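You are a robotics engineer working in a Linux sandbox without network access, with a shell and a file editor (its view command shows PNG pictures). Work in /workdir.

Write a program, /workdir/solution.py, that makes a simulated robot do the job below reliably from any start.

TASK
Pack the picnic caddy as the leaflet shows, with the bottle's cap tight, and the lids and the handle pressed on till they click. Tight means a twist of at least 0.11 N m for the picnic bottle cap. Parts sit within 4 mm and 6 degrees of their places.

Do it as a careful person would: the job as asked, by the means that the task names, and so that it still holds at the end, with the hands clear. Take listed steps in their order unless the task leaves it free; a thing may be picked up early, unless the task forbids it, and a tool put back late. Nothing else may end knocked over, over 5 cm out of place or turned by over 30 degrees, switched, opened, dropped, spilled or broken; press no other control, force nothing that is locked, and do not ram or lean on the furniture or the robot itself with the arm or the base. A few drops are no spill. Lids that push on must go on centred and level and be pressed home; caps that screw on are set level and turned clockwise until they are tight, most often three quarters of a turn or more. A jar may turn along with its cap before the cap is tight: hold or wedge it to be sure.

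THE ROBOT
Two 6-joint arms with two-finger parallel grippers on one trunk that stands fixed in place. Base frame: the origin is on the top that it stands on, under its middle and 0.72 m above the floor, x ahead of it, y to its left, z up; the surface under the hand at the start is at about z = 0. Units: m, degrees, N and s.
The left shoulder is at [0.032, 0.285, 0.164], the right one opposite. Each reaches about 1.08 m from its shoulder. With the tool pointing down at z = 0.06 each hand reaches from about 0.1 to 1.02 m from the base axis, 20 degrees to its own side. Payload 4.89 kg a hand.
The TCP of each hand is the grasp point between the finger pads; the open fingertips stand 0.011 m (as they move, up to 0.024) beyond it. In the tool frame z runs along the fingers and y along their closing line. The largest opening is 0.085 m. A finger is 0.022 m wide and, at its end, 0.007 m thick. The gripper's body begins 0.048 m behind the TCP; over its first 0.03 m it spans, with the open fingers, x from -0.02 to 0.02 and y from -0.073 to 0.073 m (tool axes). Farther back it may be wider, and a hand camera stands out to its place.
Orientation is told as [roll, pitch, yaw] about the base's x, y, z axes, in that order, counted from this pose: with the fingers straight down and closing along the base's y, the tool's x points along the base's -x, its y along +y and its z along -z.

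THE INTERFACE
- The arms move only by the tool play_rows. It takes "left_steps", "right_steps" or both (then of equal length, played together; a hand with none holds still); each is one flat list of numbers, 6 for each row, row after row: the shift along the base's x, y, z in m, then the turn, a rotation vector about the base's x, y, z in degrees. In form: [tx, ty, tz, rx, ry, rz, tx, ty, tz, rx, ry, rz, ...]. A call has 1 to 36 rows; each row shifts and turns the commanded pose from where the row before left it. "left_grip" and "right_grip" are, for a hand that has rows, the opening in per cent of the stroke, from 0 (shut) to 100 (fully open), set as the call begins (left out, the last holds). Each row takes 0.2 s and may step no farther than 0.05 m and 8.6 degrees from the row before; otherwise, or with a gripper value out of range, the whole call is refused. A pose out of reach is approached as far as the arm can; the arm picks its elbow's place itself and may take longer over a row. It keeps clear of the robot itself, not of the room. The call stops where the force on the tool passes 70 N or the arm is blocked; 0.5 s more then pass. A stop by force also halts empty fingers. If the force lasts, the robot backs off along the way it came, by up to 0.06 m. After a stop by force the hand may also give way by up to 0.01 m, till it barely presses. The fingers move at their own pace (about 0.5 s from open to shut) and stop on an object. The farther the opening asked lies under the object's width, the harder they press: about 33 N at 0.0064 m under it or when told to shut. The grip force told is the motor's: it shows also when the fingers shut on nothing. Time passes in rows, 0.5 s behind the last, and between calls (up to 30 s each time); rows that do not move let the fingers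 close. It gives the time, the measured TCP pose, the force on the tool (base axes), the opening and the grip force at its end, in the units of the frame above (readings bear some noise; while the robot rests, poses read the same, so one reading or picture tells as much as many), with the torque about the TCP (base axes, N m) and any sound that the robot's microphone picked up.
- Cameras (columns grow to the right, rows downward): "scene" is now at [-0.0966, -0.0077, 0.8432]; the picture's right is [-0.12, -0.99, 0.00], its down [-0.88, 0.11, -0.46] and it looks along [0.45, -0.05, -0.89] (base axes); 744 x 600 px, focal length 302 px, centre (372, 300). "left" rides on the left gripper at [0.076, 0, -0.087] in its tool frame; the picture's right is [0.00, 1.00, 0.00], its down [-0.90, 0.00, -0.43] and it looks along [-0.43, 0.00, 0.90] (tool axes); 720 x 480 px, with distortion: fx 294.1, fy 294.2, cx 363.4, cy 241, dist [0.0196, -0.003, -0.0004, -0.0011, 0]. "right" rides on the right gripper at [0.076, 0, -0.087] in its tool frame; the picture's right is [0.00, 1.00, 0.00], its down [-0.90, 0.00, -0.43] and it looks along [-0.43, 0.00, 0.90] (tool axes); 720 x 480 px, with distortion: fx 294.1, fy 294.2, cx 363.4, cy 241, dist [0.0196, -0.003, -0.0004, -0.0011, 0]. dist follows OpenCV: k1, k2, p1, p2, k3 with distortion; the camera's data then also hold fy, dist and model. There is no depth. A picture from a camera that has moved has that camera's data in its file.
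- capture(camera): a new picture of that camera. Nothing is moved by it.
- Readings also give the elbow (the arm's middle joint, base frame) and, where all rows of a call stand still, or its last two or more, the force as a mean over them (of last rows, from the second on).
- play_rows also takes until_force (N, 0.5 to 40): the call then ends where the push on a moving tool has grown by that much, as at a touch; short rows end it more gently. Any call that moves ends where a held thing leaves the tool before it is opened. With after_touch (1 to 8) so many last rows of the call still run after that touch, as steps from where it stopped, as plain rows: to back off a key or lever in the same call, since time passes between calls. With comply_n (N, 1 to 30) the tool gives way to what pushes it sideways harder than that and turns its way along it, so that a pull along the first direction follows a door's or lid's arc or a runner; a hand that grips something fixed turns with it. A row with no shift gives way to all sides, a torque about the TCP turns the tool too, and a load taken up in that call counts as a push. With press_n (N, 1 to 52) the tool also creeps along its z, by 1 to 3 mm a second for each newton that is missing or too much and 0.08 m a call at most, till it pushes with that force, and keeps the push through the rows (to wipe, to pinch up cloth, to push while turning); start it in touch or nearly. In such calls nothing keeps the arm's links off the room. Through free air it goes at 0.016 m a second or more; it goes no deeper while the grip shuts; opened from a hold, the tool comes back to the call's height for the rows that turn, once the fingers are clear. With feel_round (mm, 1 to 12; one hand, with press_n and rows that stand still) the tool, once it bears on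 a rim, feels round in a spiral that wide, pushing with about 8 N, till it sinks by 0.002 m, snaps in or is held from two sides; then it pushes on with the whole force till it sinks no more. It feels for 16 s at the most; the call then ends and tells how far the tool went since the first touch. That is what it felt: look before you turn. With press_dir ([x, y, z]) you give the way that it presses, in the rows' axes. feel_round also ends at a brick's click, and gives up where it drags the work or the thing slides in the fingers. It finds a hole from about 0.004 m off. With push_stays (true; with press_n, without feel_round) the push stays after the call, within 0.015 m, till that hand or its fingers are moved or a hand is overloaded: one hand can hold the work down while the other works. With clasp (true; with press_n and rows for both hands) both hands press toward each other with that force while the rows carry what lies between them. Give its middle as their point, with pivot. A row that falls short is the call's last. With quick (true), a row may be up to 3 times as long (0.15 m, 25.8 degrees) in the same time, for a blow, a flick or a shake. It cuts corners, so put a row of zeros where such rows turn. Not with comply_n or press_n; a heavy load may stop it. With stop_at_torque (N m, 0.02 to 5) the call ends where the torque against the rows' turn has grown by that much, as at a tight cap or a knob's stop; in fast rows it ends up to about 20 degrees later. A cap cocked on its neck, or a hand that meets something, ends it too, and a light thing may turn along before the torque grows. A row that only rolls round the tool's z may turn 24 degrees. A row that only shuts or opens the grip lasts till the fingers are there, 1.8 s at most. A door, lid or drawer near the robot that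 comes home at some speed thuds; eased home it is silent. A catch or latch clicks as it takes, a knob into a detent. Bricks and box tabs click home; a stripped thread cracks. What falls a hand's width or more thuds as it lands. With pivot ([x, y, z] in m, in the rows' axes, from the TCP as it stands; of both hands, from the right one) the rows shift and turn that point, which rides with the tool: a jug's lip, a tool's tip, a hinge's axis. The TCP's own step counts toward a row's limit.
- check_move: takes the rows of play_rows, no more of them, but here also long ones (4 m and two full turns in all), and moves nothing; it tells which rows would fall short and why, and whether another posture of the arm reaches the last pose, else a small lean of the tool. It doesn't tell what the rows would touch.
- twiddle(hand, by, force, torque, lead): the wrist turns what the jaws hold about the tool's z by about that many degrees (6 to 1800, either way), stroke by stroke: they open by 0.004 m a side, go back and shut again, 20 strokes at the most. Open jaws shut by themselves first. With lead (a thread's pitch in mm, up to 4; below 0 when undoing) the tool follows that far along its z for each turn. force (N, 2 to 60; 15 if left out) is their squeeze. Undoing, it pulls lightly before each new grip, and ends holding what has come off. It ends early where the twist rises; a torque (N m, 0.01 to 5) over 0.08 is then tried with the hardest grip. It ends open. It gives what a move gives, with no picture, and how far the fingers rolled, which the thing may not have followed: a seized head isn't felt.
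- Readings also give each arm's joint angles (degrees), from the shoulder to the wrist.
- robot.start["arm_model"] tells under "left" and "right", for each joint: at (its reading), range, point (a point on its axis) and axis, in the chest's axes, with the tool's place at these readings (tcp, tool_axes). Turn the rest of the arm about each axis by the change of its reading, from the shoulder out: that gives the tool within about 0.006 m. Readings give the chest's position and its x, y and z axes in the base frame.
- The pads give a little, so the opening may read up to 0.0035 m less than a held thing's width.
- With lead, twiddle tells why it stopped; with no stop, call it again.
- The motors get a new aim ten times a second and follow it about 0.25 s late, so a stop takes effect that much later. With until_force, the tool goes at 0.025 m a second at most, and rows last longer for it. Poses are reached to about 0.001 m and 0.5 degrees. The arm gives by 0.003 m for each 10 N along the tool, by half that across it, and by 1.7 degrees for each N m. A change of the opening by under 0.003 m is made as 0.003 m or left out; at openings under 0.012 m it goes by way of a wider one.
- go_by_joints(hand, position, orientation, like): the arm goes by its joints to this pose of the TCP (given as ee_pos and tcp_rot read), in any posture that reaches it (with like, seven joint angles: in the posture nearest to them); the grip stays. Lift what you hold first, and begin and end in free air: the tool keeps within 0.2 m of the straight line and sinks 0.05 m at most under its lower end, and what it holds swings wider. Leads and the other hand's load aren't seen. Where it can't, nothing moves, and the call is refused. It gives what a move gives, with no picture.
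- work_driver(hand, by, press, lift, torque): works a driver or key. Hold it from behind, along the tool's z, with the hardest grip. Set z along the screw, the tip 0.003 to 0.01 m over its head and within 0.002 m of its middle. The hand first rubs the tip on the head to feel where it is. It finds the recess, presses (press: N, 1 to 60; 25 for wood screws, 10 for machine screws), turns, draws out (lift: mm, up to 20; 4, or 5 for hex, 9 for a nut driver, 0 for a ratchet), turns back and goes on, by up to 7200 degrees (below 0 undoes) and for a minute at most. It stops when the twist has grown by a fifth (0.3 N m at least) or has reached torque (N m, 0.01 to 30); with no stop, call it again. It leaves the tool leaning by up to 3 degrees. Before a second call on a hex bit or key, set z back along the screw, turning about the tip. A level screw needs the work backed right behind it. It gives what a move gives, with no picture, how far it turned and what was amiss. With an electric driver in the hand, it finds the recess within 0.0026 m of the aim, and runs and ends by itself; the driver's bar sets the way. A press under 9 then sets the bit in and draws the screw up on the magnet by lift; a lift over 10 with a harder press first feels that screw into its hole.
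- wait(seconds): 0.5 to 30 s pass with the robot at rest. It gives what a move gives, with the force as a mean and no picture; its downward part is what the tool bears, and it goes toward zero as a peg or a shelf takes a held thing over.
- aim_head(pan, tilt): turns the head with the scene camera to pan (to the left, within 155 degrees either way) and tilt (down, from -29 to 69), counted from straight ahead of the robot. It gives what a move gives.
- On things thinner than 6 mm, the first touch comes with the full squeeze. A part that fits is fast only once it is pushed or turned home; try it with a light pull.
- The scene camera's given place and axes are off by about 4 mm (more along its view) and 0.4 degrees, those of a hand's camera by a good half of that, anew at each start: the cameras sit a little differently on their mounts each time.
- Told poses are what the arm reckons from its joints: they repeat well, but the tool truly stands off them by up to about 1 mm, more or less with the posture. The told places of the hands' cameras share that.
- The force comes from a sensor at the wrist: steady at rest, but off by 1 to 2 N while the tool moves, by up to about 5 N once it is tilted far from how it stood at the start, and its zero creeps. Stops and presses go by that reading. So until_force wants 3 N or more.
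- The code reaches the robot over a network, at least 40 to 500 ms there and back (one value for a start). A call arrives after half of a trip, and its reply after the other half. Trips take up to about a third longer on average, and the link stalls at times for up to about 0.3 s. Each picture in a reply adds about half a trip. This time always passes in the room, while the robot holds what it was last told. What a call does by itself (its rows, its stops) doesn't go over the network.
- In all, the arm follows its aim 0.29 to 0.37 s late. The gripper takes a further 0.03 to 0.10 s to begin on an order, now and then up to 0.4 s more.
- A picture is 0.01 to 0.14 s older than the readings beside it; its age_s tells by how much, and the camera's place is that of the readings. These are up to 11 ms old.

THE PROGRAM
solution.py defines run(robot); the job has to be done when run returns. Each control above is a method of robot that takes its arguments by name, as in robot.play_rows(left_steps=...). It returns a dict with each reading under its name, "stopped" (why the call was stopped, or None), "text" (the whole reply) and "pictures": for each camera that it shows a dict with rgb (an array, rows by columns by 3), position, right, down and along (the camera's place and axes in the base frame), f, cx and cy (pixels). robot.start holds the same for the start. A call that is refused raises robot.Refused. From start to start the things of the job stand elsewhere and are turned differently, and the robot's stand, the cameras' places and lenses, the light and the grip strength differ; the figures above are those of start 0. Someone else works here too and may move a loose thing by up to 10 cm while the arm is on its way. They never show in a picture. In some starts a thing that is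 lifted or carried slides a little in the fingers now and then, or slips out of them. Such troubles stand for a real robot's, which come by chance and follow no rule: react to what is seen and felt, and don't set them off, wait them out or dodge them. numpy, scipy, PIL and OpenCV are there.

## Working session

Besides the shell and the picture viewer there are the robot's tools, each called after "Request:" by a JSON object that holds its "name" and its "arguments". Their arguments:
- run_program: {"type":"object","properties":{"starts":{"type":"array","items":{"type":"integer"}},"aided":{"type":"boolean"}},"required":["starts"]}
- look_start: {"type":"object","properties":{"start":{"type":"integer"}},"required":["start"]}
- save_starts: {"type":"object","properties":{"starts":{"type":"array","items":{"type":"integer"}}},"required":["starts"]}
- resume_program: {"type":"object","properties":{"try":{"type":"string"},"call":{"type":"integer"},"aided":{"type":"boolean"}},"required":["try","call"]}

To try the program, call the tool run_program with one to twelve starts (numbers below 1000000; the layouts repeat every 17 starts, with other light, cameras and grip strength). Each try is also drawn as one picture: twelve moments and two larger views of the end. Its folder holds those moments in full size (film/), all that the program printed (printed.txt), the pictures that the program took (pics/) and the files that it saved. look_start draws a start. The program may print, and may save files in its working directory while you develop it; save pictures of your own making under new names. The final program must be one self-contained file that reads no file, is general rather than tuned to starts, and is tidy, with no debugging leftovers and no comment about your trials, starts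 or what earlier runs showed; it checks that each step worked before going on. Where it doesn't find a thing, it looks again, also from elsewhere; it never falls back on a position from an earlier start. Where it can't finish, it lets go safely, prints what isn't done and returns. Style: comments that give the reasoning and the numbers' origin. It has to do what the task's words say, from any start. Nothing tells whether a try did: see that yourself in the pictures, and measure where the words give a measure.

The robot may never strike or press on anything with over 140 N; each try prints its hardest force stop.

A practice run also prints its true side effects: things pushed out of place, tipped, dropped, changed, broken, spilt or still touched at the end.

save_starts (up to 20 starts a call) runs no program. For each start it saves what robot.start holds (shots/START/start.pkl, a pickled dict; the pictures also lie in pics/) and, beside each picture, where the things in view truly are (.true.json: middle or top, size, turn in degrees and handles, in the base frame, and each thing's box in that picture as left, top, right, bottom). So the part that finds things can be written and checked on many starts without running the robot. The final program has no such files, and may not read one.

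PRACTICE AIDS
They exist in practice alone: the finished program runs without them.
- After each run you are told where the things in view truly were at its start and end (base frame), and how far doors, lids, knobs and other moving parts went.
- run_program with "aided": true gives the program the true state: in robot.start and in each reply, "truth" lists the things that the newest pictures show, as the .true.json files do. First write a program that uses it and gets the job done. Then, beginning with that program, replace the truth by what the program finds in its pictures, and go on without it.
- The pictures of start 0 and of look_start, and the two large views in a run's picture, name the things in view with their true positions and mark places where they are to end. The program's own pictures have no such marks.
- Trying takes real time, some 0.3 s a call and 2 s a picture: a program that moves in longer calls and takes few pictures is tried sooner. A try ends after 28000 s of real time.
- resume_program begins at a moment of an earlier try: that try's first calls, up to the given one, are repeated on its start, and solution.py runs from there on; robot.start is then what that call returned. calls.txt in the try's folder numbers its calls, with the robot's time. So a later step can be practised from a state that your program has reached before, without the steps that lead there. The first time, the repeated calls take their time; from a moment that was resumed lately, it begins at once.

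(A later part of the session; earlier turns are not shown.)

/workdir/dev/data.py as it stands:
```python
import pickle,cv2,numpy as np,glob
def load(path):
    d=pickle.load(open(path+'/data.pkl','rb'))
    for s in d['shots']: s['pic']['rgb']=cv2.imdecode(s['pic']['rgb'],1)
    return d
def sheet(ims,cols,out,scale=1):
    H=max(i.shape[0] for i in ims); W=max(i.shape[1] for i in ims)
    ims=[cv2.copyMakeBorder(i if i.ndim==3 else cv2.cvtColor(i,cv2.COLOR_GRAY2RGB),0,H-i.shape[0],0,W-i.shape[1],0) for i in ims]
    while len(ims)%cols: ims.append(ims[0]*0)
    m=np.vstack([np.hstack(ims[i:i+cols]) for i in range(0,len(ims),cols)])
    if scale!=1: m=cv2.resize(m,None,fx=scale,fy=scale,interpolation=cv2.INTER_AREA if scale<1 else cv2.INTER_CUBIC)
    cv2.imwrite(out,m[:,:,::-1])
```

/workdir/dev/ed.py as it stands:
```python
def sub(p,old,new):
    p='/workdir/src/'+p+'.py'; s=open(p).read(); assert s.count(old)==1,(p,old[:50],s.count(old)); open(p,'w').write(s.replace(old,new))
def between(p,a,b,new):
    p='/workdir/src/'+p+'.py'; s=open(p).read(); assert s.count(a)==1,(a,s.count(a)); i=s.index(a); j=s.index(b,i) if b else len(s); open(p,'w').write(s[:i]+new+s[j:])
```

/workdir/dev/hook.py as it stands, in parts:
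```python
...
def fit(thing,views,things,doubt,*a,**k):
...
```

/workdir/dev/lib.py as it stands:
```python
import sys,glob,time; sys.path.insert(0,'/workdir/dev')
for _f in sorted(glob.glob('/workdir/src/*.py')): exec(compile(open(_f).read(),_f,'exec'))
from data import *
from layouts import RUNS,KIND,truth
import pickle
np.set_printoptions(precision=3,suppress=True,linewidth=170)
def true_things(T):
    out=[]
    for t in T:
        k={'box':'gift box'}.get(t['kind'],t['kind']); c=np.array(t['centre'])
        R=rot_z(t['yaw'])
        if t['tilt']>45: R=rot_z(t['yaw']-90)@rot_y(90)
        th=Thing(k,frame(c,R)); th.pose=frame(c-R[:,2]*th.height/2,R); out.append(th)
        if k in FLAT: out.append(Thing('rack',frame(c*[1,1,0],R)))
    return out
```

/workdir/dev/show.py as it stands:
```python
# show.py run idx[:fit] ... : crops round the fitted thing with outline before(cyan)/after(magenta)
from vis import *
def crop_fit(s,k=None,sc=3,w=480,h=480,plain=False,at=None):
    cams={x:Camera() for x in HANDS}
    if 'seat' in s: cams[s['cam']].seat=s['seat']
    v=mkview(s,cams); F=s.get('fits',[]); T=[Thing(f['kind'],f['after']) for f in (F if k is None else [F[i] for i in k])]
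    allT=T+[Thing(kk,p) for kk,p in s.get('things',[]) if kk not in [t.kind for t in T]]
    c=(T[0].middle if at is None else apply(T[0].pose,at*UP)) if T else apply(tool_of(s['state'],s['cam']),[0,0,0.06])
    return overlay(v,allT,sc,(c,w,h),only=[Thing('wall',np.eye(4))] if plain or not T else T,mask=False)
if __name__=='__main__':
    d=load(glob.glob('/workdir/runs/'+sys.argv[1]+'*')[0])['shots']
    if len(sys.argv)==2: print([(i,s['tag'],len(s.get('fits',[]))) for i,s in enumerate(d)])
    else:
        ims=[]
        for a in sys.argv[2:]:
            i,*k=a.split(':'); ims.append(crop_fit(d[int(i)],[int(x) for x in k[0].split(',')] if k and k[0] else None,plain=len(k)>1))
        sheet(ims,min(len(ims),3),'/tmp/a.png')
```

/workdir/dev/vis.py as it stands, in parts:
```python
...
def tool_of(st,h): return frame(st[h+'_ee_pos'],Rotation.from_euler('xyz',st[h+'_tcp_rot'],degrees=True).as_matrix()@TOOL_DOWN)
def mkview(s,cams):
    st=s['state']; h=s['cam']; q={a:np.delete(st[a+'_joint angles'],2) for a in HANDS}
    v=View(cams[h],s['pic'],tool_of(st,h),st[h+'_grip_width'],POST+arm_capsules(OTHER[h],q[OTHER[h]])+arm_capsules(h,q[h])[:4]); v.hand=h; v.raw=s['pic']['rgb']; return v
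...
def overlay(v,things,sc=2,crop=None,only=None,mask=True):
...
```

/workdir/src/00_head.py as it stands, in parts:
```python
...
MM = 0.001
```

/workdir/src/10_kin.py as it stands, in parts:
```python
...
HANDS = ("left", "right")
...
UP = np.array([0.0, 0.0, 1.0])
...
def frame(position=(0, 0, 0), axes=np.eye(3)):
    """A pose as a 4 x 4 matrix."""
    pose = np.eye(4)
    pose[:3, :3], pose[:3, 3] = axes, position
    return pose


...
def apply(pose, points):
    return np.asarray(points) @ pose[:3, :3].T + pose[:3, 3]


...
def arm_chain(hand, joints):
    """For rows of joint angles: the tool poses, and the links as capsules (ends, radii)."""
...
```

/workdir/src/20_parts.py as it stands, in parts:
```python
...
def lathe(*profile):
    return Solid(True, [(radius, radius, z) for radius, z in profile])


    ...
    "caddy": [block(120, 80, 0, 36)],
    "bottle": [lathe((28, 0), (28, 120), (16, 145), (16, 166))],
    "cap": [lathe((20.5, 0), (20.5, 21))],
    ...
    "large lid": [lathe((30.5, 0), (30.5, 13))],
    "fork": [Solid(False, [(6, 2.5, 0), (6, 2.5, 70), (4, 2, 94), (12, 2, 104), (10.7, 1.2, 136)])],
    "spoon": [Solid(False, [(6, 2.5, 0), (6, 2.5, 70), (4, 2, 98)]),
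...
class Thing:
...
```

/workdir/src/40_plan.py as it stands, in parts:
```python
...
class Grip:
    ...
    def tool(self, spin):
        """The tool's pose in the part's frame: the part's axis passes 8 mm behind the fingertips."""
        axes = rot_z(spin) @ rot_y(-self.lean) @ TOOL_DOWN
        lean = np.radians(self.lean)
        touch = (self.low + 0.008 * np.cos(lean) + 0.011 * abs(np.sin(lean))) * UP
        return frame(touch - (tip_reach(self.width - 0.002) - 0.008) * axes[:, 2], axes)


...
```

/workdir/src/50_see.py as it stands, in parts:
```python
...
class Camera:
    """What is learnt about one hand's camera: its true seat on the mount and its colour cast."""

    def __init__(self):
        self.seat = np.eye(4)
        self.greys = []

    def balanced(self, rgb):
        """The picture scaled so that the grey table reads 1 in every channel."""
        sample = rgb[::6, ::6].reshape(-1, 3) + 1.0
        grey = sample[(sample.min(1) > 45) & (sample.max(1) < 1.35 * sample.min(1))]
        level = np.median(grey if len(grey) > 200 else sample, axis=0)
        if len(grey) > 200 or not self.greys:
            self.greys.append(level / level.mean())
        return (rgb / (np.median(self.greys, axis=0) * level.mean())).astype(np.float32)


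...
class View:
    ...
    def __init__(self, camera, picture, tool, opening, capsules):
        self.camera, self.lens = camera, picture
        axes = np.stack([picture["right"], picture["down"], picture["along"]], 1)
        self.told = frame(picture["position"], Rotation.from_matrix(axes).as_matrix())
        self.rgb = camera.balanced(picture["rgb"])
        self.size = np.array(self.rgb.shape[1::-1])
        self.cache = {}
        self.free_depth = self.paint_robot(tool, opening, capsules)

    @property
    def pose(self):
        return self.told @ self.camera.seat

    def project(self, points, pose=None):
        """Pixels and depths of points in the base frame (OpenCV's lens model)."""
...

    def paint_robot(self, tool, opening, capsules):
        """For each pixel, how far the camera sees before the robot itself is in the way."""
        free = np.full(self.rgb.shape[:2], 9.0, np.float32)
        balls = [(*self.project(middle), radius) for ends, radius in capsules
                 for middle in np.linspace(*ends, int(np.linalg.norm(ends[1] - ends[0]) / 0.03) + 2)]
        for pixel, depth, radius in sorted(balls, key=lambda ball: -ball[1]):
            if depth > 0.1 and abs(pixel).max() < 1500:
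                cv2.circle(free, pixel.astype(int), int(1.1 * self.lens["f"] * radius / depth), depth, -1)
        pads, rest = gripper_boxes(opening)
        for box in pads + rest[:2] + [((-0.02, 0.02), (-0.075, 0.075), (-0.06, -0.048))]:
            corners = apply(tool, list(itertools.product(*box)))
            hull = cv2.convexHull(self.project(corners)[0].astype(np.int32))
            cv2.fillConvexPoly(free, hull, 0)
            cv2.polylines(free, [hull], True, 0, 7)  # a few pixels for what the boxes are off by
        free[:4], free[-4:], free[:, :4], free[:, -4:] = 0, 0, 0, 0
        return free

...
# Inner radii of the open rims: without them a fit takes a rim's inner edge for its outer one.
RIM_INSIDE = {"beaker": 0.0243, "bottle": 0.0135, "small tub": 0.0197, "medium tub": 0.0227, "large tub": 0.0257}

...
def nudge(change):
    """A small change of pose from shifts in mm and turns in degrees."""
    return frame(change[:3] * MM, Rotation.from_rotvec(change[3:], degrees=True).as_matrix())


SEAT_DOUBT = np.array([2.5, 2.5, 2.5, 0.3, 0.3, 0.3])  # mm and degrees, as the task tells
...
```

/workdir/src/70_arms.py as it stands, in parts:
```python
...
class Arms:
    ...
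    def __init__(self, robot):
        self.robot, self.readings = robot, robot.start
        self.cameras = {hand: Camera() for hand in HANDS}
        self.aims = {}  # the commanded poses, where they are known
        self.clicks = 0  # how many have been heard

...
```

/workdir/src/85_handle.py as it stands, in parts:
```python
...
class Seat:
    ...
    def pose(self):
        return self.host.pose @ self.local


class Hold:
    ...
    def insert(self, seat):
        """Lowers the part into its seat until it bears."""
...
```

```bash
cd /workdir/dev && export OMP_NUM_THREADS=1 OPENBLAS_NUM_THREADS=1 && cat > t_tips2.py <<'E'
from vis import *
from scipy.optimize import minimize
from scipy.ndimage import map_coordinates
out=pickle.load(open('/tmp/tips.pkl','rb'))
G=dict(w=11.0,yb=44.3,yi=42.5,zt=11.2,zb=-26.2)
def model(G):
    E=[((G['w'],G['yb'],-23),(G['w'],G['yb'],6),(0,1,0),20),((-G['w'],G['yi'],-23),(-G['w'],G['yi'],5),(0,-1,0),20),((-6,G['yi'],G['zt']),(6,G['yi'],G['zt']),(0,-1,0),10),((G['w'],45.5,G['zb']),(G['w'],49,G['zb']),(0,0,1),6)]
    P=np.vstack([np.linspace(a,b,n) for a,b,d,n in E]); D=np.vstack([np.tile(d,(n,1)) for a,b,d,n in E]); I=np.concatenate([[i]*e[3] for i,e in enumerate(E)])
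    return np.vstack([P,P*[1,-1,1]])*MM,np.vstack([D,D*[1,-1,1]])*MM,np.r_[I,I+4]
def calib(views,T,G,prior=2e-4):
    grey=np.median([v.rgb.mean(2) for v in views],axis=0); v=views[0]; P,D,I=model(G); c=np.zeros(6)
    for gap in (3,1.2,0.3):
        im=cv2.GaussianBlur(grey,(0,0),2.5*gap); pts=apply(T,np.array([P+gap*D,P-gap*D]))
        def cost(c):
            b,d=map_coordinates(im,np.moveaxis(v.project(pts,v.told@nudge(c*SEAT_DOUBT))[0],-1,0)[::-1],order=1)
            return prior*c@c-np.mean((b-d)/(b+d))
        r=minimize(cost,c,method='BFGS',options=dict(eps=1e-2)); c=r.x
    return c*SEAT_DOUBT,-r.fun,grey
def resid(v,grey,T,c,G):
    P,D,I=model(G); t=np.arange(-1.5,1.51,0.05); im=cv2.GaussianBlur(grey,(0,0),0.6)
    px=v.project(apply(T,P[:,None]+t[:,None]*D[:,None]),v.told@nudge(c))[0]
    pr=map_coordinates(im,np.moveaxis(px,-1,0)[::-1],order=3); o=[]
    for k in range(8):
        g=np.gradient(pr[I==k].mean(0)); w=np.clip(g-0.5*g.max(),0,None); o.append((w*t).sum()/w.sum())
    return np.array(o)
if __name__=='__main__':
  R=[];DD=[]
  for key,o in out.items():
    cams={x:Camera() for x in HANDS}; V=[mkview(s,cams) for s in o['some']]; T=tool_of(o['some'][0]['state'],key[1]); t0=time.time()
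    c,f,grey=calib(V[:4],T,G); c2=calib(V[4:8],tool_of(o['some'][4]['state'],key[1]),G)[0]
    s=np.r_[o['seat'][:3,3]*1000,Rotation.from_matrix(o['seat'][:3,:3]).as_rotvec(degrees=True)]
    r=resid(V[0],grey,T,c,G); R.append(r); DD.append(c-s)
    print(key[0][4:],key[1][0],c.round(2),f'{f:.2f}','rep',(c2-c).round(2),'vs caddy',(c-s).round(2),f'{time.time()-t0:.1f}s')
  print(np.mean(R,0),np.std(R,0)); print(np.mean(DD,0),np.std(DD,0))
E
python t_tips2.py
```

```text
start15 l [ 0.69 -0.82  1.74  0.04  0.07 -0.31] 0.25 rep [-0.29  3.71 13.52  0.41  0.14  0.22] vs caddy [ 1.1   0.65  1.46  0.    0.02 -0.17] 0.5s
start15 r [ 1.06 -1.61  0.36  0.04  0.05 -0.02] 0.30 rep [-0.95  0.18  0.49 -0.   -0.05 -0.02] vs caddy [-0.35 -0.44 -0.32  0.16  0.35 -0.2 ] 0.4s
start2 l [-0.25  0.05 -1.26 -0.    0.   -0.02] 0.22 rep [ 2.18  0.19  0.15 -0.03  0.19  0.08] vs caddy [-1.15 -0.2   0.9  -0.01 -0.07 -0.09] 0.4s
start2 r [ 0.2   0.13  2.88 -0.05  0.01 -0.23] 0.22 rep [ 0.5   0.65  0.8   0.1  -0.04  0.05] vs caddy [-1.51  0.25  0.36  0.02  0.27 -0.05] 0.4s
start3 l [ 0.74  0.52 -2.56 -0.03  0.03 -0.02] 0.26 rep [ 2.47 -1.74 -0.87  0.03  0.07 -0.14] vs caddy [-1.44  1.04  1.42  0.06  0.13  0.08] 0.4s
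start3 r [-1.09  1.29  1.47 -0.04  0.26  0.03] 0.20 rep [ 1.13  0.09 -0.03  0.06 -0.19  0.14] vs caddy [-0.71  0.29  1.18  0.06  0.23  0.05] 0.4s
start6 l [ 2.1   1.39  1.54 -0.02  0.08 -0.04] 0.25 rep [-0.45 -1.62 -0.82  0.05  0.06  0.1 ] vs caddy [ 0.84  0.42  0.88 -0.16 -0.32  0.05] 0.5s
start6 r [-0.71 -0.86 -3.38  0.   -0.    0.01] 0.25 rep [ 0.   -0.1   0.14 -0.01  0.02 -0.03] vs caddy [ 0.75 -0.43  0.62 -0.03 -0.21  0.07] 0.4s
start7 l [-0.93 -3.14 -1.05  0.07 -0.02  0.01] 0.19 rep [ 1.21  2.49  1.76 -0.04  0.04 -0.02] vs caddy [-0.99 -1.28 -0.25  0.11 -0.13  0.2 ] 0.4s
start7 r [-1.29  0.05  2.45 -0.05  0.04 -0.33] 0.26 rep [ 0.55 -0.26 -0.29  0.05 -0.03  0.19] vs caddy [-0.54 -0.45  0.34 -0.02  0.09 -0.29] 0.4s
[-0.213 -0.135  0.06   0.249 -0.194 -0.139  0.004  0.21 ] [0.091 0.032 0.068 0.115 0.084 0.072 0.079 0.072]
[-0.401 -0.016  0.66   0.018  0.036 -0.036] [0.92  0.639 0.598 0.082 0.206 0.144]
```

```bash
cd /workdir/dev && export OMP_NUM_THREADS=1 OPENBLAS_NUM_THREADS=1 && cat > /tmp/s.py <<'E'
import sys; sys.path.insert(0,'/workdir/dev')
from t_tips2 import *
for key in [('019_start2','left'),('019_start7','left'),('016_start15','left')]:
    o=out[key]; cams={x:Camera() for x in HANDS}; V=[mkview(s,cams) for s in o['some']]
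    c=calib(V[:4],tool_of(o['some'][0]['state'],key[1]),G)[0]; print(key,c)
    for v,s in zip(V[:10],o['some']):
        T=tool_of(s['state'],key[1]); rel=np.linalg.inv(T)@v.told
        print('  ',resid(v,v.rgb.mean(2),T,c,G).round(2),(rel[:3,3]*1000).round(2),Rotation.from_matrix(rel[:3,:3]).as_euler('xyz',degrees=True).round(2))
o=out['019_start7','left']
sheet([s['pic']['rgb'][130:330,130:600] for s in o['some'][:8]],2,'/tmp/a.png',1.4)
E
python /tmp/s.py
```

```text
('019_start2', 'left') [-0.252  0.054 -1.261 -0.002  0.    -0.018]
   [-0.26 -0.11  0.12  0.44 -0.21 -0.19  0.    0.31] [ 75.88   1.22 -86.89] [-25.53   0.02  89.96]
   [ 1.48  1.45  1.31 -1.04 -0.01 -0.69 -1.28 -1.15] [ 74.37   0.13 -86.93] [-25.51  -0.04  90.01]
   [ 1.31 -0.46  0.03  0.68  0.86  1.41  0.25  0.55] [ 75.91  -1.33 -86.84] [-25.46  -0.02  89.96]
   [-0.46  0.29  1.    1.36  1.25 -1.37 -0.74  1.36] [ 76.7    0.43 -86.77] [-25.44   0.04  90.01]
   [ 0.56 -0.58  0.31  0.72   nan  0.67  0.96  0.4 ] [ 75.86  -1.23 -86.97] [-25.41  -0.06  89.92]
   [-1.49  1.41  1.17 -0.86 -0.05 -0.59 -1.17 -1.01] [ 74.63   0.16 -86.9 ] [-25.58  -0.    89.95]
   [ 0.14 -0.36  0.21  1.16  0.33 -0.59 -0.05  1.1 ] [ 76.43   1.07 -86.93] [-25.41   0.05  89.94]
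   [ 0.03 -0.37 -0.02  0.74 -0.31 -0.06  0.29  0.71] [ 75.93   1.39 -86.74] [-25.47   0.05  89.98]
   [ 0.49 -0.72  1.47 -0.63  0.82 -1.36 -1.46 -1.16] [ 74.65  -0.65 -86.83] [-25.55  -0.07  89.92]
   [-1.21  0.84 -0.5   1.45  0.63  0.9  -1.41  1.42] [ 76.83  -0.42 -86.73] [-25.41  -0.03  89.95]
('019_start7', 'left') [-0.933 -3.143 -1.046  0.066 -0.017  0.011]
   [-0.29 -0.15  0.04  0.23 -0.21 -0.32 -0.13  0.15] [ 74.3    1.24 -86.49] [-25.52  -0.12  89.97]
   [-1.47  1.45  1.47  0.3    nan -0.4  -0.01  0.33] [ 74.72  -1.16 -86.97] [-25.43  -0.05  90.03]
   [ 0.11  0.01  1.3   1.22  1.42 -1.3  -1.4  -0.65] [ 77.24  -0.71 -86.8 ] [-25.46   0.14  89.97]
   [ 1.27 -1.27 -0.73  1.19  0.37 -0.6   0.3   1.34] [ 76.08   1.73 -86.73] [-25.63   0.01  90.06]
   [ 0.33 -0.24  1.09 -0.3   1.34 -0.35 -1.33 -0.71] [ 77.21  -0.22 -86.7 ] [-25.53   0.06  90.02]
   [-1.48  1.46 -1.01  0.75   nan   nan -0.15  0.7 ] [ 74.74  -1.34 -86.7 ] [-25.36  -0.07  90.  ]
   [ 0.73 -0.96 -0.48  0.82 -0.06 -0.27  0.25  0.86] [ 75.34   1.54 -86.55] [-25.63  -0.03  89.97]
   [-0.45  0.12  0.43  0.48  0.41 -0.89 -0.59  0.46] [ 74.58   0.97 -86.58] [-25.48  -0.13  90.03]
   [-1.42  1.41 -0.39  1.35  1.44 -0.05 -1.43  0.65] [ 75.66  -1.49 -86.67] [-25.36   0.06  90.03]
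   [ 1.34 -1.33  1.42  1.27  1.08 -1.15  0.07 -1.19] [ 76.7    1.32 -86.63] [-25.59   0.05  90.01]
('016_start15', 'left') [ 0.686 -0.817  1.743  0.044  0.068 -0.313]
   [-0.31 -0.15  0.19  0.49 -0.41 -0.    0.06  0.14] [ 76.3   -1.17 -86.9 ] [-25.38  -0.    89.96]
   [-0.33 -0.1   0.38  0.83 -0.24 -0.15  0.07  0.45] [ 76.4   -1.27 -86.7 ] [-25.37  -0.    89.96]
   [-0.03 -0.84 -1.43 -1.44  0.44 -0.19  1.44 -1.38] [ 74.17   0.72 -86.87] [-25.51  -0.    89.99]
   [ 0.18 -1.01 -1.44 -1.42  0.59 -0.76  1.44 -0.35] [ 74.4    0.73 -86.97] [-25.51  -0.    89.97]
   [-0.91  0.22 -0.01 -0.62 -1.36  0.86  0.27 -0.92] [ 75.11  -0.84 -86.86] [-25.42  -0.06  89.97]
   [-1.37  0.73  0.48 -0.55 -1.18  0.54 -0.05 -0.85] [ 75.04  -1.41 -86.49] [-25.53  -0.01  89.92]
   [-0.69 -0.08 -0.58 -0.87  0.81  1.43  0.93 -1.25] [ 74.7   -0.24 -86.5 ] [-25.56  -0.06  89.97]
   [-0.16 -0.23  0.29  0.85 -0.26 -0.12  0.15  0.56] [ 76.6   -1.17 -86.6 ] [-25.45   0.01  89.97]
   [ 0.75  0.13  0.35  0.66  1.04 -0.72  1.16  0.62] [ 76.45   1.36 -86.44] [-25.54   0.09  89.96]
   [-0.82 -0.09 -0.88 -1.4   0.35  0.14  1.16 -1.47] [ 74.11  -0.06 -86.73] [-25.51  -0.04  89.95]/workdir/dev/t_tips2.py:24: RuntimeWarning: invalid value encountered in scalar divide
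  g=np.gradient(pr[I==k].mean(0)); w=np.clip(g-0.5*g.max(),0,None); o.append((w*t).sum()/w.sum())
/workdir/dev/t_tips2.py:24: RuntimeWarning: invalid value encountered in scalar divide
  g=np.gradient(pr[I==k].mean(0)); w=np.clip(g-0.5*g.max(),0,None); o.append((w*t).sum()/w.sum())
```

View /tmp/a.png

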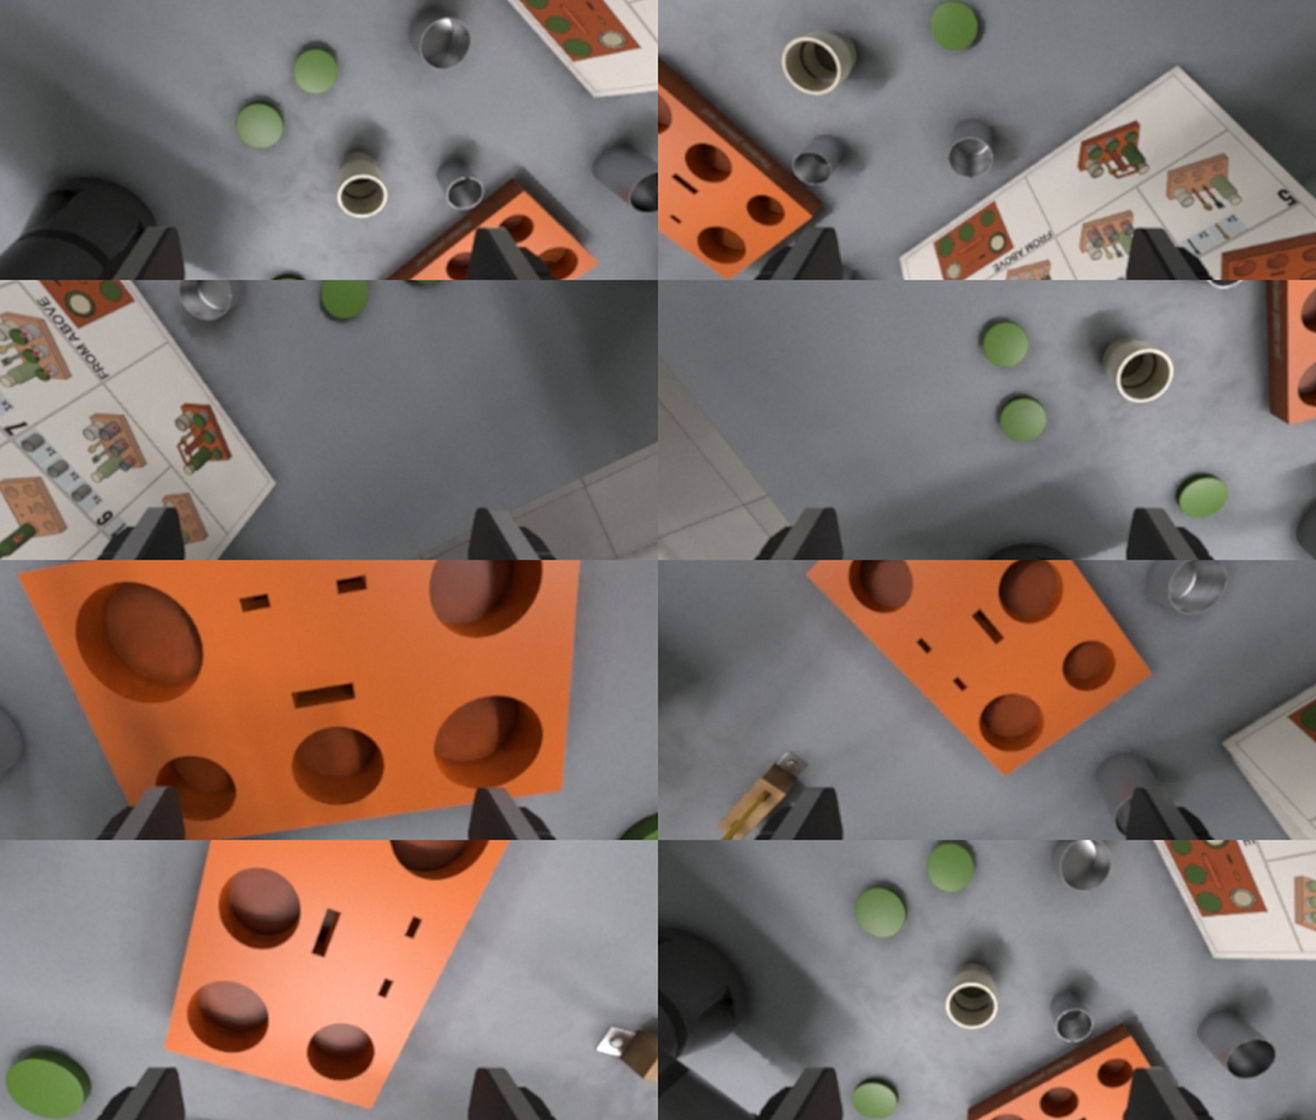

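```bash
cd /workdir/dev && export OMP_NUM_THREADS=1 OPENBLAS_NUM_THREADS=1 && cat > /tmp/s.py <<'E'
import sys; sys.path.insert(0,'/workdir/dev')
from vis import *
for r in ('016_start15','019_start2','019_start3','019_start6','019_start7'):
    d=pickle.load(open('/workdir/runs/'+r+'/data.pkl','rb'))['shots']
    for h in HANDS:
        S=[s for s in d if s['cam']==h]; A=[];b=[];rot=[]
        for s in S:
            T=tool_of(s['state'],h); p=s['pic']; A.append(np.c_[T[:3,:3],np.eye(3)[:,:2]]); b.append((p['position']-T[:3,3])*1000)
            rot.append(Rotation.from_matrix(T[:3,:3].T@np.stack([p['right'],p['down'],p['along']],1)).as_euler('xyz',degrees=True))
        x=np.linalg.lstsq(np.vstack(A),np.concatenate(b),rcond=None)[0]; res=(np.concatenate(b)-np.vstack(A)@x).reshape(-1,3)
        print(r,h,len(S),x.round(2),'res',res.std(0).round(2),np.mean(rot,0).round(2),np.std(rot,0).round(2))
for s,e in list(zip(S,res))[:60:3]:
    T=tool_of(s['state'],h); print(np.array(s['state'][h+'_ee_pos'])*1000,s['state'][h+'_joint angles'][-1],((s['pic']['position']-apply(T,[0.0757,0,-0.087]))*1000).round(2), ((arm_chain(h,np.delete(s['state'][h+'_joint angles'],2))[0][0]-T)[:3,3]*1000).round(1))
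E
python /tmp/s.py
```

```text
016_start15 left 38 [ 75.73   0.02 -86.73  -0.83  -1.15] res [0.14 0.18 0.18] [-25.51  -0.03  89.94] [0.05 0.04 0.03]
016_start15 right 35 [ 75.69   0.01 -87.15  -0.23  -0.44] res [0.17 0.14 0.12] [-25.5    0.    89.96] [0.05 0.05 0.04]
019_start2 left 49 [ 75.67  -0.05 -86.73   1.03  -0.67] res [0.15 0.14 0.15] [-25.49   0.04  89.94] [0.04 0.04 0.03]
019_start2 right 69 [ 75.75  -0.01 -87.11   0.38  -0.18] res [0.16 0.15 0.16] [-25.5    0.02  89.93] [0.06 0.05 0.05]
019_start3 left 38 [ 75.66   0.02 -86.67   1.4    0.12] res [0.19 0.16 0.17] [-25.48   0.01  90.02] [0.05 0.04 0.02]
019_start3 right 75 [ 75.69  -0.   -87.21   0.49   0.05] res [0.17 0.18 0.19] [-25.49   0.    90.01] [0.04 0.06 0.07]
019_start6 left 49 [ 75.69  -0.02 -86.75   0.2    1.  ] res [0.15 0.15 0.16] [-25.52   0.03  90.11] [0.03 0.04 0.03]
019_start6 right 70 [ 75.71   0.04 -87.08   0.01   0.38] res [0.16 0.15 0.16] [-25.47   0.01  90.11] [0.05 0.04 0.03]
019_start7 left 38 [ 75.75   0.05 -86.67  -0.14  -1.51] res [0.15 0.19 0.15] [-25.48  -0.06  89.99] [0.07 0.06 0.04]
019_start7 right 144 [ 75.69  -0.03 -87.15   0.06  -0.51] res [0.15 0.18 0.16] [-25.45   0.02  89.99] [0.09 0.07 0.03]
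[ 426.5 -304.8  370.3] -149.8 [ 0.1  -0.59  0.3 ] [-0.  -0.  -0.8]
[ 425.9 -306.6  368.8] 149.9 [ 0.01 -0.51  0.2 ] [-0.   0.1 -0.3]
[313.2 -27.8 200. ] -120.2 [ 0.16 -0.6   0.26] [ 0.1 -0.1  0.1]
[ 418.7 -285.6  369.1] 130.2 [ 0.16 -0.42  0.36] [ 0.2  0.  -0.5]
[391.5 -75.2 260.3] 114.9 [ 0.15 -0.6   0.03] [-0.2 -0.2  0.1]
[392.5 -76.5 176.1] 114.8 [-0.08 -0.51  0.03] [0.3 0.  0.1]
[ 497.8 -344.9   67.7] -157.7 [ 0.17 -0.51  0.17] [-0.4 -0.4 -0.4]
[391.2 -74.5 200.2] -124.9 [ 0.13 -0.62  0.33] [-0.1  0.6  0.1]
[391.7 -73.3 200.3] -124.8 [ 0.23 -0.52  0.13] [-0.2  0.5 -0.2]
[391.3 -73.7 215. ] -125.3 [ 0.09 -0.62  0.37] [-0.5 -0.  -0.4]
[393.1 -73.7 254.5] -126.4 [-0.2  -0.45  0.27] [0.1 0.  0.5]
[392.7 -73.3 188.1] -128.5 [-0.07 -0.58  0.28] [-0.3  0.1  0.3]
[392.  -73.3 242.4] 121.6 [-0.14 -0.31  0.17] [-0.5 -0.1 -0.2]
[401.6 -68.1 251.7] -147.7 [ 0.36 -0.27  0.02] [ 0.4 -0.1 -0.5]
[233.6 -61.7 196.3] -50.5 [ 0.24 -0.3   0.41] [-0.1  0.1  0.4]
[234.  -61.6 109.8] -50.5 [ 0.4  -0.33  0.17] [-0.1  0.3 -0.2]
[ 274.7 -304.4  175.5] 86.7 [ 0.01 -0.27  0.01] [ 0.1  0.3 -0.4]
[290.3 -76.3 135.7] -137.3 [ 0.03 -0.44  0.24] [-0.2  0.4 -0.1]
[ 283.  -356.6  192.6] -104.9 [-0.07 -0.61  0.17] [-0.2  0.1 -0.4]
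[332.3 -80.4 181.5] 38.1 [-0.11 -0.59  0.24] [-0.3  0.  -0.3]
```

```bash
cd /workdir/dev && export OMP_NUM_THREADS=1 OPENBLAS_NUM_THREADS=1 && cat > t_tips3.py <<'E'
from t_tips2 import *
a=np.radians(25.5); MOUNT=frame([0.0757,0,-0.087],np.array([[0,1,0],[-np.cos(a),0,-np.sin(a)],[-np.sin(a),0,np.cos(a)]]).T)
R=[];DD=[];CAL={}
for r in ('016_start15','019_start2','019_start3','019_start6','019_start7'):
    d=load('/workdir/runs/'+r)['shots']; first=[s for s in d if 'things' in s][0]; things=[Thing(*t) for t in first['things']]; C=[t for t in things if t.kind=='caddy'][0]
    for h in HANDS:
        cams={x:Camera() for x in HANDS}; S=[s for s in d if s['cam']==h and not s['tag']]; V=[mkview(s,cams) for s in S]
        for v,s in zip(V,S): v.tool=tool_of(s['state'],h); v.told=v.tool@MOUNT
        if len(V)<8: print(r,h,len(V)); continue
        c,f,grey=calib(V[:4],V[0].tool,G); c2=calib(V[4:8],V[4].tool,G)[0]
        P=C.pose
        for _ in range(2): C.pose,sh,n=fit(C,V[:7],things,[3,3,0,0,0,1],(8,5,3,2,1.5,1.5),calibrate=True)
        se=cams[h].seat; s=np.r_[se[:3,3]*1000,Rotation.from_matrix(se[:3,:3]).as_rotvec(degrees=True)]
        cams[h].seat=nudge(c); P2,sh2,n=fit(C,V[:7],things,[3,3,1,0,0,1],(8,5,3,2,1.5,1.5)); CAL[r,h]=(c,s)
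        rr=resid(V[0],grey,V[0].tool,c,G); R.append(rr); DD.append(c-s)
        print(r[4:],h[0],c.round(2),'rep',(c2-c).round(2),'vs caddy',(c-s).round(2),f'{sh:.2f} {sh2:.2f} z {P2[2,3]*1000:.1f}')
print(np.mean(R,0),np.std(R,0)); print(np.mean(DD,0),np.std(DD,0)); pickle.dump(CAL,open('/tmp/cal.pkl','wb'))
E
python t_tips3.py 2>&1 | tail -15
```

```text
016_start15 left 0
016_start15 right 0
start2 l [ 0.98 -0.1  -1.27  0.    0.04 -0.03] rep [-0.01  0.06  0.13 -0.01  0.02  0.01] vs caddy [-0.16 -0.42  1.03 -0.02  0.01 -0.13] 0.93 0.86 z -0.8
start2 r [ 0.68 -0.    2.95 -0.03  0.06 -0.24] rep [ 0.06  0.16  0.17  0.06 -0.07  0.02] vs caddy [-0.64 -0.23  0.45 -0.02  0.25 -0.03] 0.92 0.73 z -0.3
start3 l [ 1.78 -0.72 -2.79  0.    0.05 -0.08] rep [-0.03 -0.    0.05 -0.01  0.01  0.  ] vs caddy [-0.6  -0.2   0.67  0.06  0.21 -0.02] 0.93 0.72 z -0.7
start3 r [-0.3   1.    0.93 -0.02  0.04  0.01] rep [ 0.    0.02  0.06  0.01 -0.03  0.01] vs caddy [-0.02  0.06  0.92  0.1   0.03 -0.  ] 0.89 0.87 z -1.0
start6 l [ 1.66  0.64  1.5  -0.    0.07 -0.03] rep [-0.11 -0.02 -0.09  0.01  0.11  0.17] vs caddy [ 0.32 -0.43  0.62 -0.17 -0.27 -0.03] 0.93 0.60 z 1.9
start6 r [-1.07 -0.91 -3.43  0.   -0.    0.02] rep [-0.05  0.08 -0.01  0.04  0.    0.04] vs caddy [ 0.69 -0.37  0.79 -0.06 -0.18 -0.05] 0.95 0.84 z -0.5
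start7 l [ 0.09 -2.05  0.07  0.05  0.   -0.01] rep [0.   0.01 0.07 0.   0.02 0.01] vs caddy [-0.04 -0.35  0.63  0.04 -0.07  0.04] 0.86 0.81 z -1.0
start7 r [-0.75 -0.07  1.93 -0.06 -0.03 -0.28] rep [-0.1   0.13  0.23  0.07  0.06  0.03] vs caddy [-0.26 -0.37  0.32  0.01  0.05 -0.15] 0.93 0.88 z -0.6
[-0.201 -0.139  0.038  0.209 -0.178 -0.17  -0.03   0.21 ] [0.095 0.04  0.07  0.088 0.059 0.043 0.049 0.076]
[-0.089 -0.289  0.679 -0.006  0.003 -0.047] [0.416 0.153 0.217 0.077 0.165 0.06 ]
```

```bash
cd /workdir
cat dev/t_shape.py; cat > /tmp/e.py <<'E'
import sys; sys.path.insert(0,'/workdir/dev')
from ed import *
sub('50_see','''    """What is learnt about one hand's camera: its true seat on the mount and its colour cast."""

    def __init__(self):
        self.seat = np.eye(4)
        self.greys = []
''','''    """What is learnt about one hand's camera: its pose in the tool's frame and its colour cast.
    The place told with a picture is only a first guess: against the told tool it wanders by
    over a millimetre as the wrist rolls, which a camera that is screwed on cannot do."""

    def __init__(self, picture, tool):
        axes = np.stack([picture["right"], picture["down"], picture["along"]], 1)
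        self.seat = np.linalg.inv(tool) @ frame(picture["position"], Rotation.from_matrix(axes).as_matrix())
        self.greys = []
''')
sub('50_see','''        self.camera, self.lens = camera, picture
        axes = np.stack([picture["right"], picture["down"], picture["along"]], 1)
        self.told = frame(picture["position"], Rotation.from_matrix(axes).as_matrix())
''','''        self.camera, self.lens, self.tool = camera, picture, tool
''')
sub('50_see','return self.told @ self.camera.seat','return self.tool @ self.camera.seat')
sub('50_see','self.paint_robot(tool, opening, capsules)\n\n    @prop','self.paint_robot(opening, capsules)\n\n    @prop')
sub('50_see','def paint_robot(self, tool, opening','def paint_robot(self, opening')
sub('50_see','apply(tool, list(itertools','apply(self.tool, list(itertools')
sub('70_arms','{hand: Camera() for hand in HANDS}','{hand: Camera(robot.start["pictures"][hand], self.tool(hand)) for hand in HANDS}')
E
python /tmp/e.py; cat >> dev/lib.py <<'E'
_a=np.radians(25.5); MOUNT=frame([0.0757,0,-0.087],np.array([[0,1,0],[-np.cos(_a),0,-np.sin(_a)],[-np.sin(_a),0,np.cos(_a)]]).T)
_Camera=Camera
class Camera(_Camera):
    def __init__(s): s.seat=MOUNT.copy(); s.greys=[]
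E
```

```text
# ring corrections (mm) per kind by least squares over close views; per-view x,y free
from vis import *
def rows_for(s,f):
    cams={x:Camera() for x in HANDS}; cams[s['cam']].seat=s['seat']; v=mkview(s,cams); k=f['kind']
    T=[Thing(kk,p) for kk,p in s['things']]; me=min([t for t in T if t.kind==k],key=lambda t:np.linalg.norm(t.pose-f['after'])); T.remove(me)
    P=fit(Thing(k,f['after']),[v],T,[2,2,0,0,0,0],(2,1.5))[0]; th=Thing(k,P)
    pts,px,n,seen=(a[0] for a in drawn(v,k,P[None])); seen[seen]=~hidden(apply(P,pts[seen]),v.pose[:3,3],T+[th]); pts,px,n=pts[seen],px[seen],n[seen]
    if len(pts)<15: return None
    off,sure=find_edges(v,k,px,n,1.5); r=np.hypot(pts[:,0],pts[:,1]); out=np.c_[pts[:,:2]/r[:,None],0*r]
    J=lambda d:((v.project(apply(P,pts+d*MM))[0]-px)*n).sum(1)
    top=pts[:,2]>th.height-0.0012; foot=pts[:,2]<0.0008; inner=top&(r<th.shape[-1].half_x[-1]-0.001)
    A=np.c_[J(out)*(top&~inner),J(UP)*top,J(out)*inner,J(out)*foot,J(out)*(~top&~foot)]
    return A,np.c_[J(np.array([1,0,0])),J(np.array([0,1,0]))],off,sure
G=collections.defaultdict(list)
for d in sorted(sum((glob.glob('/workdir/runs/'+a+'*') for a in sys.argv[1:]),[])):
    for s in load(d)['shots']:
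        F=s.get('fits',[]); done=set()
        for i,f in enumerate(F):
            k=f['kind']
            if k in done or not SHAPES[k][0].is_round or f['share']<0.3 or lean_of(f['after'])>5: continue
            done.add(k); mode='table' if f['after'][2,3]<0.001 else 'hand' if list(f['doubt'])[:2]==[2,1] else 'packed'
            r=rows_for(s,f)
            if r: G[k.split()[-1],mode].append(r)
print('kind mode n | topR topZ innerR footR sideR')
for key,R in sorted(G.items()):
    x=np.zeros(5); W=[r[3] for r in R]
    for it in range(4):
        H=np.eye(5)*0.5; g=np.zeros(5)
        for i,(A,B,off,sure) in enumerate(R):
            w=W[i]; Q=np.linalg.solve(B.T*w@B+1e-3*np.eye(2),B.T*w); A2=A-B@(Q@A); o2=off-B@(Q@off); H+=A2.T*w@A2; g+=A2.T*w@o2
            W[i]=sure/(1+((o2-A2@x)/0.8)**2)**2
        x=np.linalg.solve(H,g)
    print(key,len(R),x.round(2),'+-',(0.5*np.sqrt(np.diag(np.linalg.inv(H)))).round(2))
```

```bash
cd /workdir/dev && export OMP_NUM_THREADS=1 OPENBLAS_NUM_THREADS=1 && cat > recal.py <<'E'
# rewrites stored seats of runs 019 in the tool-frame convention
from vis import *
for r in ('019_start2','019_start3','019_start6','019_start7'):
    p='/workdir/runs/'+r; d=load(p)['shots']; first=[s for s in d if 'things' in s][0]; things=[Thing(*t) for t in first['things']]; C=[t for t in things if t.kind=='caddy'][0]
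    cams={x:Camera() for x in HANDS}
    for h in HANDS:
        V=[mkview(s,cams) for s in d if s['cam']==h and not s['tag']]
        for _ in range(2): C.pose,sh,n=fit(C,V[:7],things,[3,3,0,0,0,1],(8,5,3,2,1.5,1.5),calibrate=True)
        print(r,h,sh,C.pose[:3,3]*1000,[t['centre'] for s in d[:8] for t in s['truth'] if t['kind']=='caddy'][:1])
    raw=pickle.load(open(p+'/data.pkl','rb'))
    for s in raw['shots']: s['seat']=cams[s['cam']].seat
    pickle.dump(raw,open(p+'/data.pkl','wb'))
    for f in glob.glob(p+'/state*.pkl'):
        st=pickle.load(open(f,'rb')); st['seats']={h:cams[h].seat for h in HANDS}; pickle.dump(st,open(f,'wb'))
E
python recal.py; python - <<'E'
s=open('/workdir/dev/t_shape.py').read()
s=s.replace("[2,2,0,0,0,0],(2,1.5))","[2,2,0.5,0,0,0],(6,4,2,1.5))").replace("return A,np.c_[J(np.array([1,0,0])),J(np.array([0,1,0]))],off,sure","dz=(P-f['before'])[2,3]*1000\n    return A,np.c_[J(np.array([1,0,0])),J(np.array([0,1,0])),J(UP)],off+dz*J(UP),sure")
s=s.replace("1e-3*np.eye(2)","np.diag([1e-3,1e-3,0.25/0.5**2])")
open('/workdir/dev/t_shape.py','w').write(s)
E
python t_shape.py 019
```

```text
019_start2 left 0.9288687598564404 [370.173   4.511   0.   ] [[0.37, 0.005, 0.018]]
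019_start2 right 0.9200541318624424 [370.498   4.215   0.   ] [[0.37, 0.005, 0.018]]
019_start3 left 0.9295935011416891 [318.276 -44.084   0.   ] [[0.319, -0.044, 0.018]]
019_start3 right 0.8852681799799369 [318.692 -43.953   0.   ] [[0.319, -0.044, 0.018]]
019_start6 left 0.93279075830985 [466.224 -38.558   0.   ] [[0.466, -0.039, 0.018]]
019_start6 right 0.9500347986172327 [465.386 -38.081   0.   ] [[0.466, -0.039, 0.018]]
019_start7 left 0.8634846520232996 [316.65 -26.73   0.  ] [[0.316, -0.027, 0.018]]
019_start7 right 0.9277824871511379 [315.804 -28.281   0.   ] [[0.316, -0.027, 0.018]]
kind mode n | topR topZ innerR footR sideR
('beaker', 'hand') 8 [ 0.27 -1.13  0.19  0.36  0.43] +- [0.15 0.28 0.14 0.18 0.16]
('beaker', 'packed') 8 [ 0.13 -0.68 -0.06  0.    0.19] +- [0.12 0.44 0.11 0.71 0.13]
('beaker', 'table') 16 [ 0.16 -1.11 -0.    0.15  0.24] +- [0.07 0.17 0.06 0.1  0.08]
('bottle', 'hand') 4 [-0.06 -0.38  0.14 -0.37 -0.22] +- [0.13 0.6  0.11 0.42 0.22]
('bottle', 'packed') 11 [-0.26  0.11 -0.41  0.   -0.23] +- [0.06 0.58 0.06 0.71 0.09]
('bottle', 'table') 10 [-0.18 -0.28 -0.35 -0.08 -0.03] +- [0.05 0.45 0.05 0.2  0.08]
('cap', 'hand') 7 [-0.07 -0.3   0.   -0.06  0.  ] +- [0.11 0.24 0.71 0.17 0.71]
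('cap', 'packed') 16 [-0.07 -0.6   0.    0.27  0.14] +- [0.05 0.24 0.71 0.1  0.06]
('cap', 'table') 8 [-0.12 -0.55  0.    0.05  0.19] +- [0.07 0.33 0.71 0.14 0.09]
('lid', 'hand') 14 [-0.12 -0.3   0.   -0.14 -0.23] +- [0.11 0.2  0.71 0.15 0.16]
('lid', 'packed') 10 [-0.41  0.2   0.   -0.52 -0.35] +- [0.11 0.52 0.71 0.2  0.14]
('lid', 'table') 24 [-0.3   0.11  0.   -0.28 -0.27] +- [0.06 0.25 0.71 0.11 0.08]
('tub', 'hand') 12 [ 0.14 -0.37  0.24 -0.1   0.09] +- [0.12 0.42 0.12 0.25 0.13]
('tub', 'packed') 20 [-0.32  0.38 -0.34  0.   -0.41] +- [0.1  0.65 0.1  0.71 0.11]
('tub', 'table') 24 [ 0.32 -1.13  0.31  0.2   0.19] +- [0.06 0.28 0.05 0.12 0.06]
```

```bash
cd /workdir/dev && export OMP_NUM_THREADS=1 OPENBLAS_NUM_THREADS=1 && cat > /tmp/e.py <<'E'
import sys; sys.path.insert(0,'/workdir/dev')
from ed import *
between('20_parts','    "bottle": [lathe','    "fork": [Solid','''    "bottle": [lathe((27.9, 0), (27.9, 120), (15.8, 145), (15.8, 166))],
    "cap": [lathe((20.5, 0), (20.5, 20.5))],
    "beaker": [lathe((23.5, 0), (23.5, 30)), lathe((27.2, 30), (27.2, 67))],
    "small tub": [lathe((21.2, 0), (21.2, 49.5))],
    "medium tub": [lathe((24.2, 0), (24.2, 59.5))],
    "large tub": [lathe((27.2, 0), (27.2, 69.5))],
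    "small lid": [lathe((24.2, 0), (24.2, 13))],
    "medium lid": [lathe((27.2, 0), (27.2, 13))],
    "large lid": [lathe((30.2, 0), (30.2, 13))],
''')
sub('50_see','"bottle": 0.0135, "small tub": 0.0197, "medium tub": 0.0227, "large tub": 0.0257','"bottle": 0.0132, "small tub": 0.0199, "medium tub": 0.0229, "large tub": 0.0259')
E
python /tmp/e.py; cat > /tmp/s.py <<'E'
import sys; sys.path.insert(0,'/workdir/dev')
from show import *
ims=[]
for r in ('019_start2','019_start3','019_start6'):
    d=load('/workdir/runs/'+r)['shots']
    S=[(s,f) for s in d for f in s.get('fits',[]) if 'tub' in f['kind'] and 'lid' in s['tag']]
    for s,f in [S[0],S[-1]]:
        cams={x:Camera() for x in HANDS}; cams[s['cam']].seat=s['seat']; v=mkview(s,cams)
        T=[Thing(kk,p) for kk,p in s['things']]; me=[t for t in T if t.kind==f['kind']][0]; me.pose=f['before']
        me.pose,sh,n=fit(me,[v],T,[1.5,1.5,0.3,0.2,0.2,0],(5,3,2,1.5)); print(r,me.kind,sh,n,(me.pose-f['before'])[:3,3]*1000)
        ims.append(overlay(v,T,4,(apply(me.pose,me.height*UP),500,440),only=[me],mask=False))
sheet(ims,3,'/tmp/a.png')
E
python /tmp/s.py
```

```text
019_start2 small tub 0.5435783676052016 55 [-2.631  0.567  0.017]
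019_start2 large tub 0.24900726366693354 55 [-0.203  1.868  0.016]
019_start3 small tub 0.29785150210173417 54 [0.142 1.856 0.014]
019_start3 large tub 0.18225050346310695 53 [-0.542  1.481  0.016]
019_start6 small tub 0.4548997149136919 52 [-1.837 -0.704  0.013]
019_start6 large tub 0.4660064998808787 55 [-0.57  -1.168  0.015]
```

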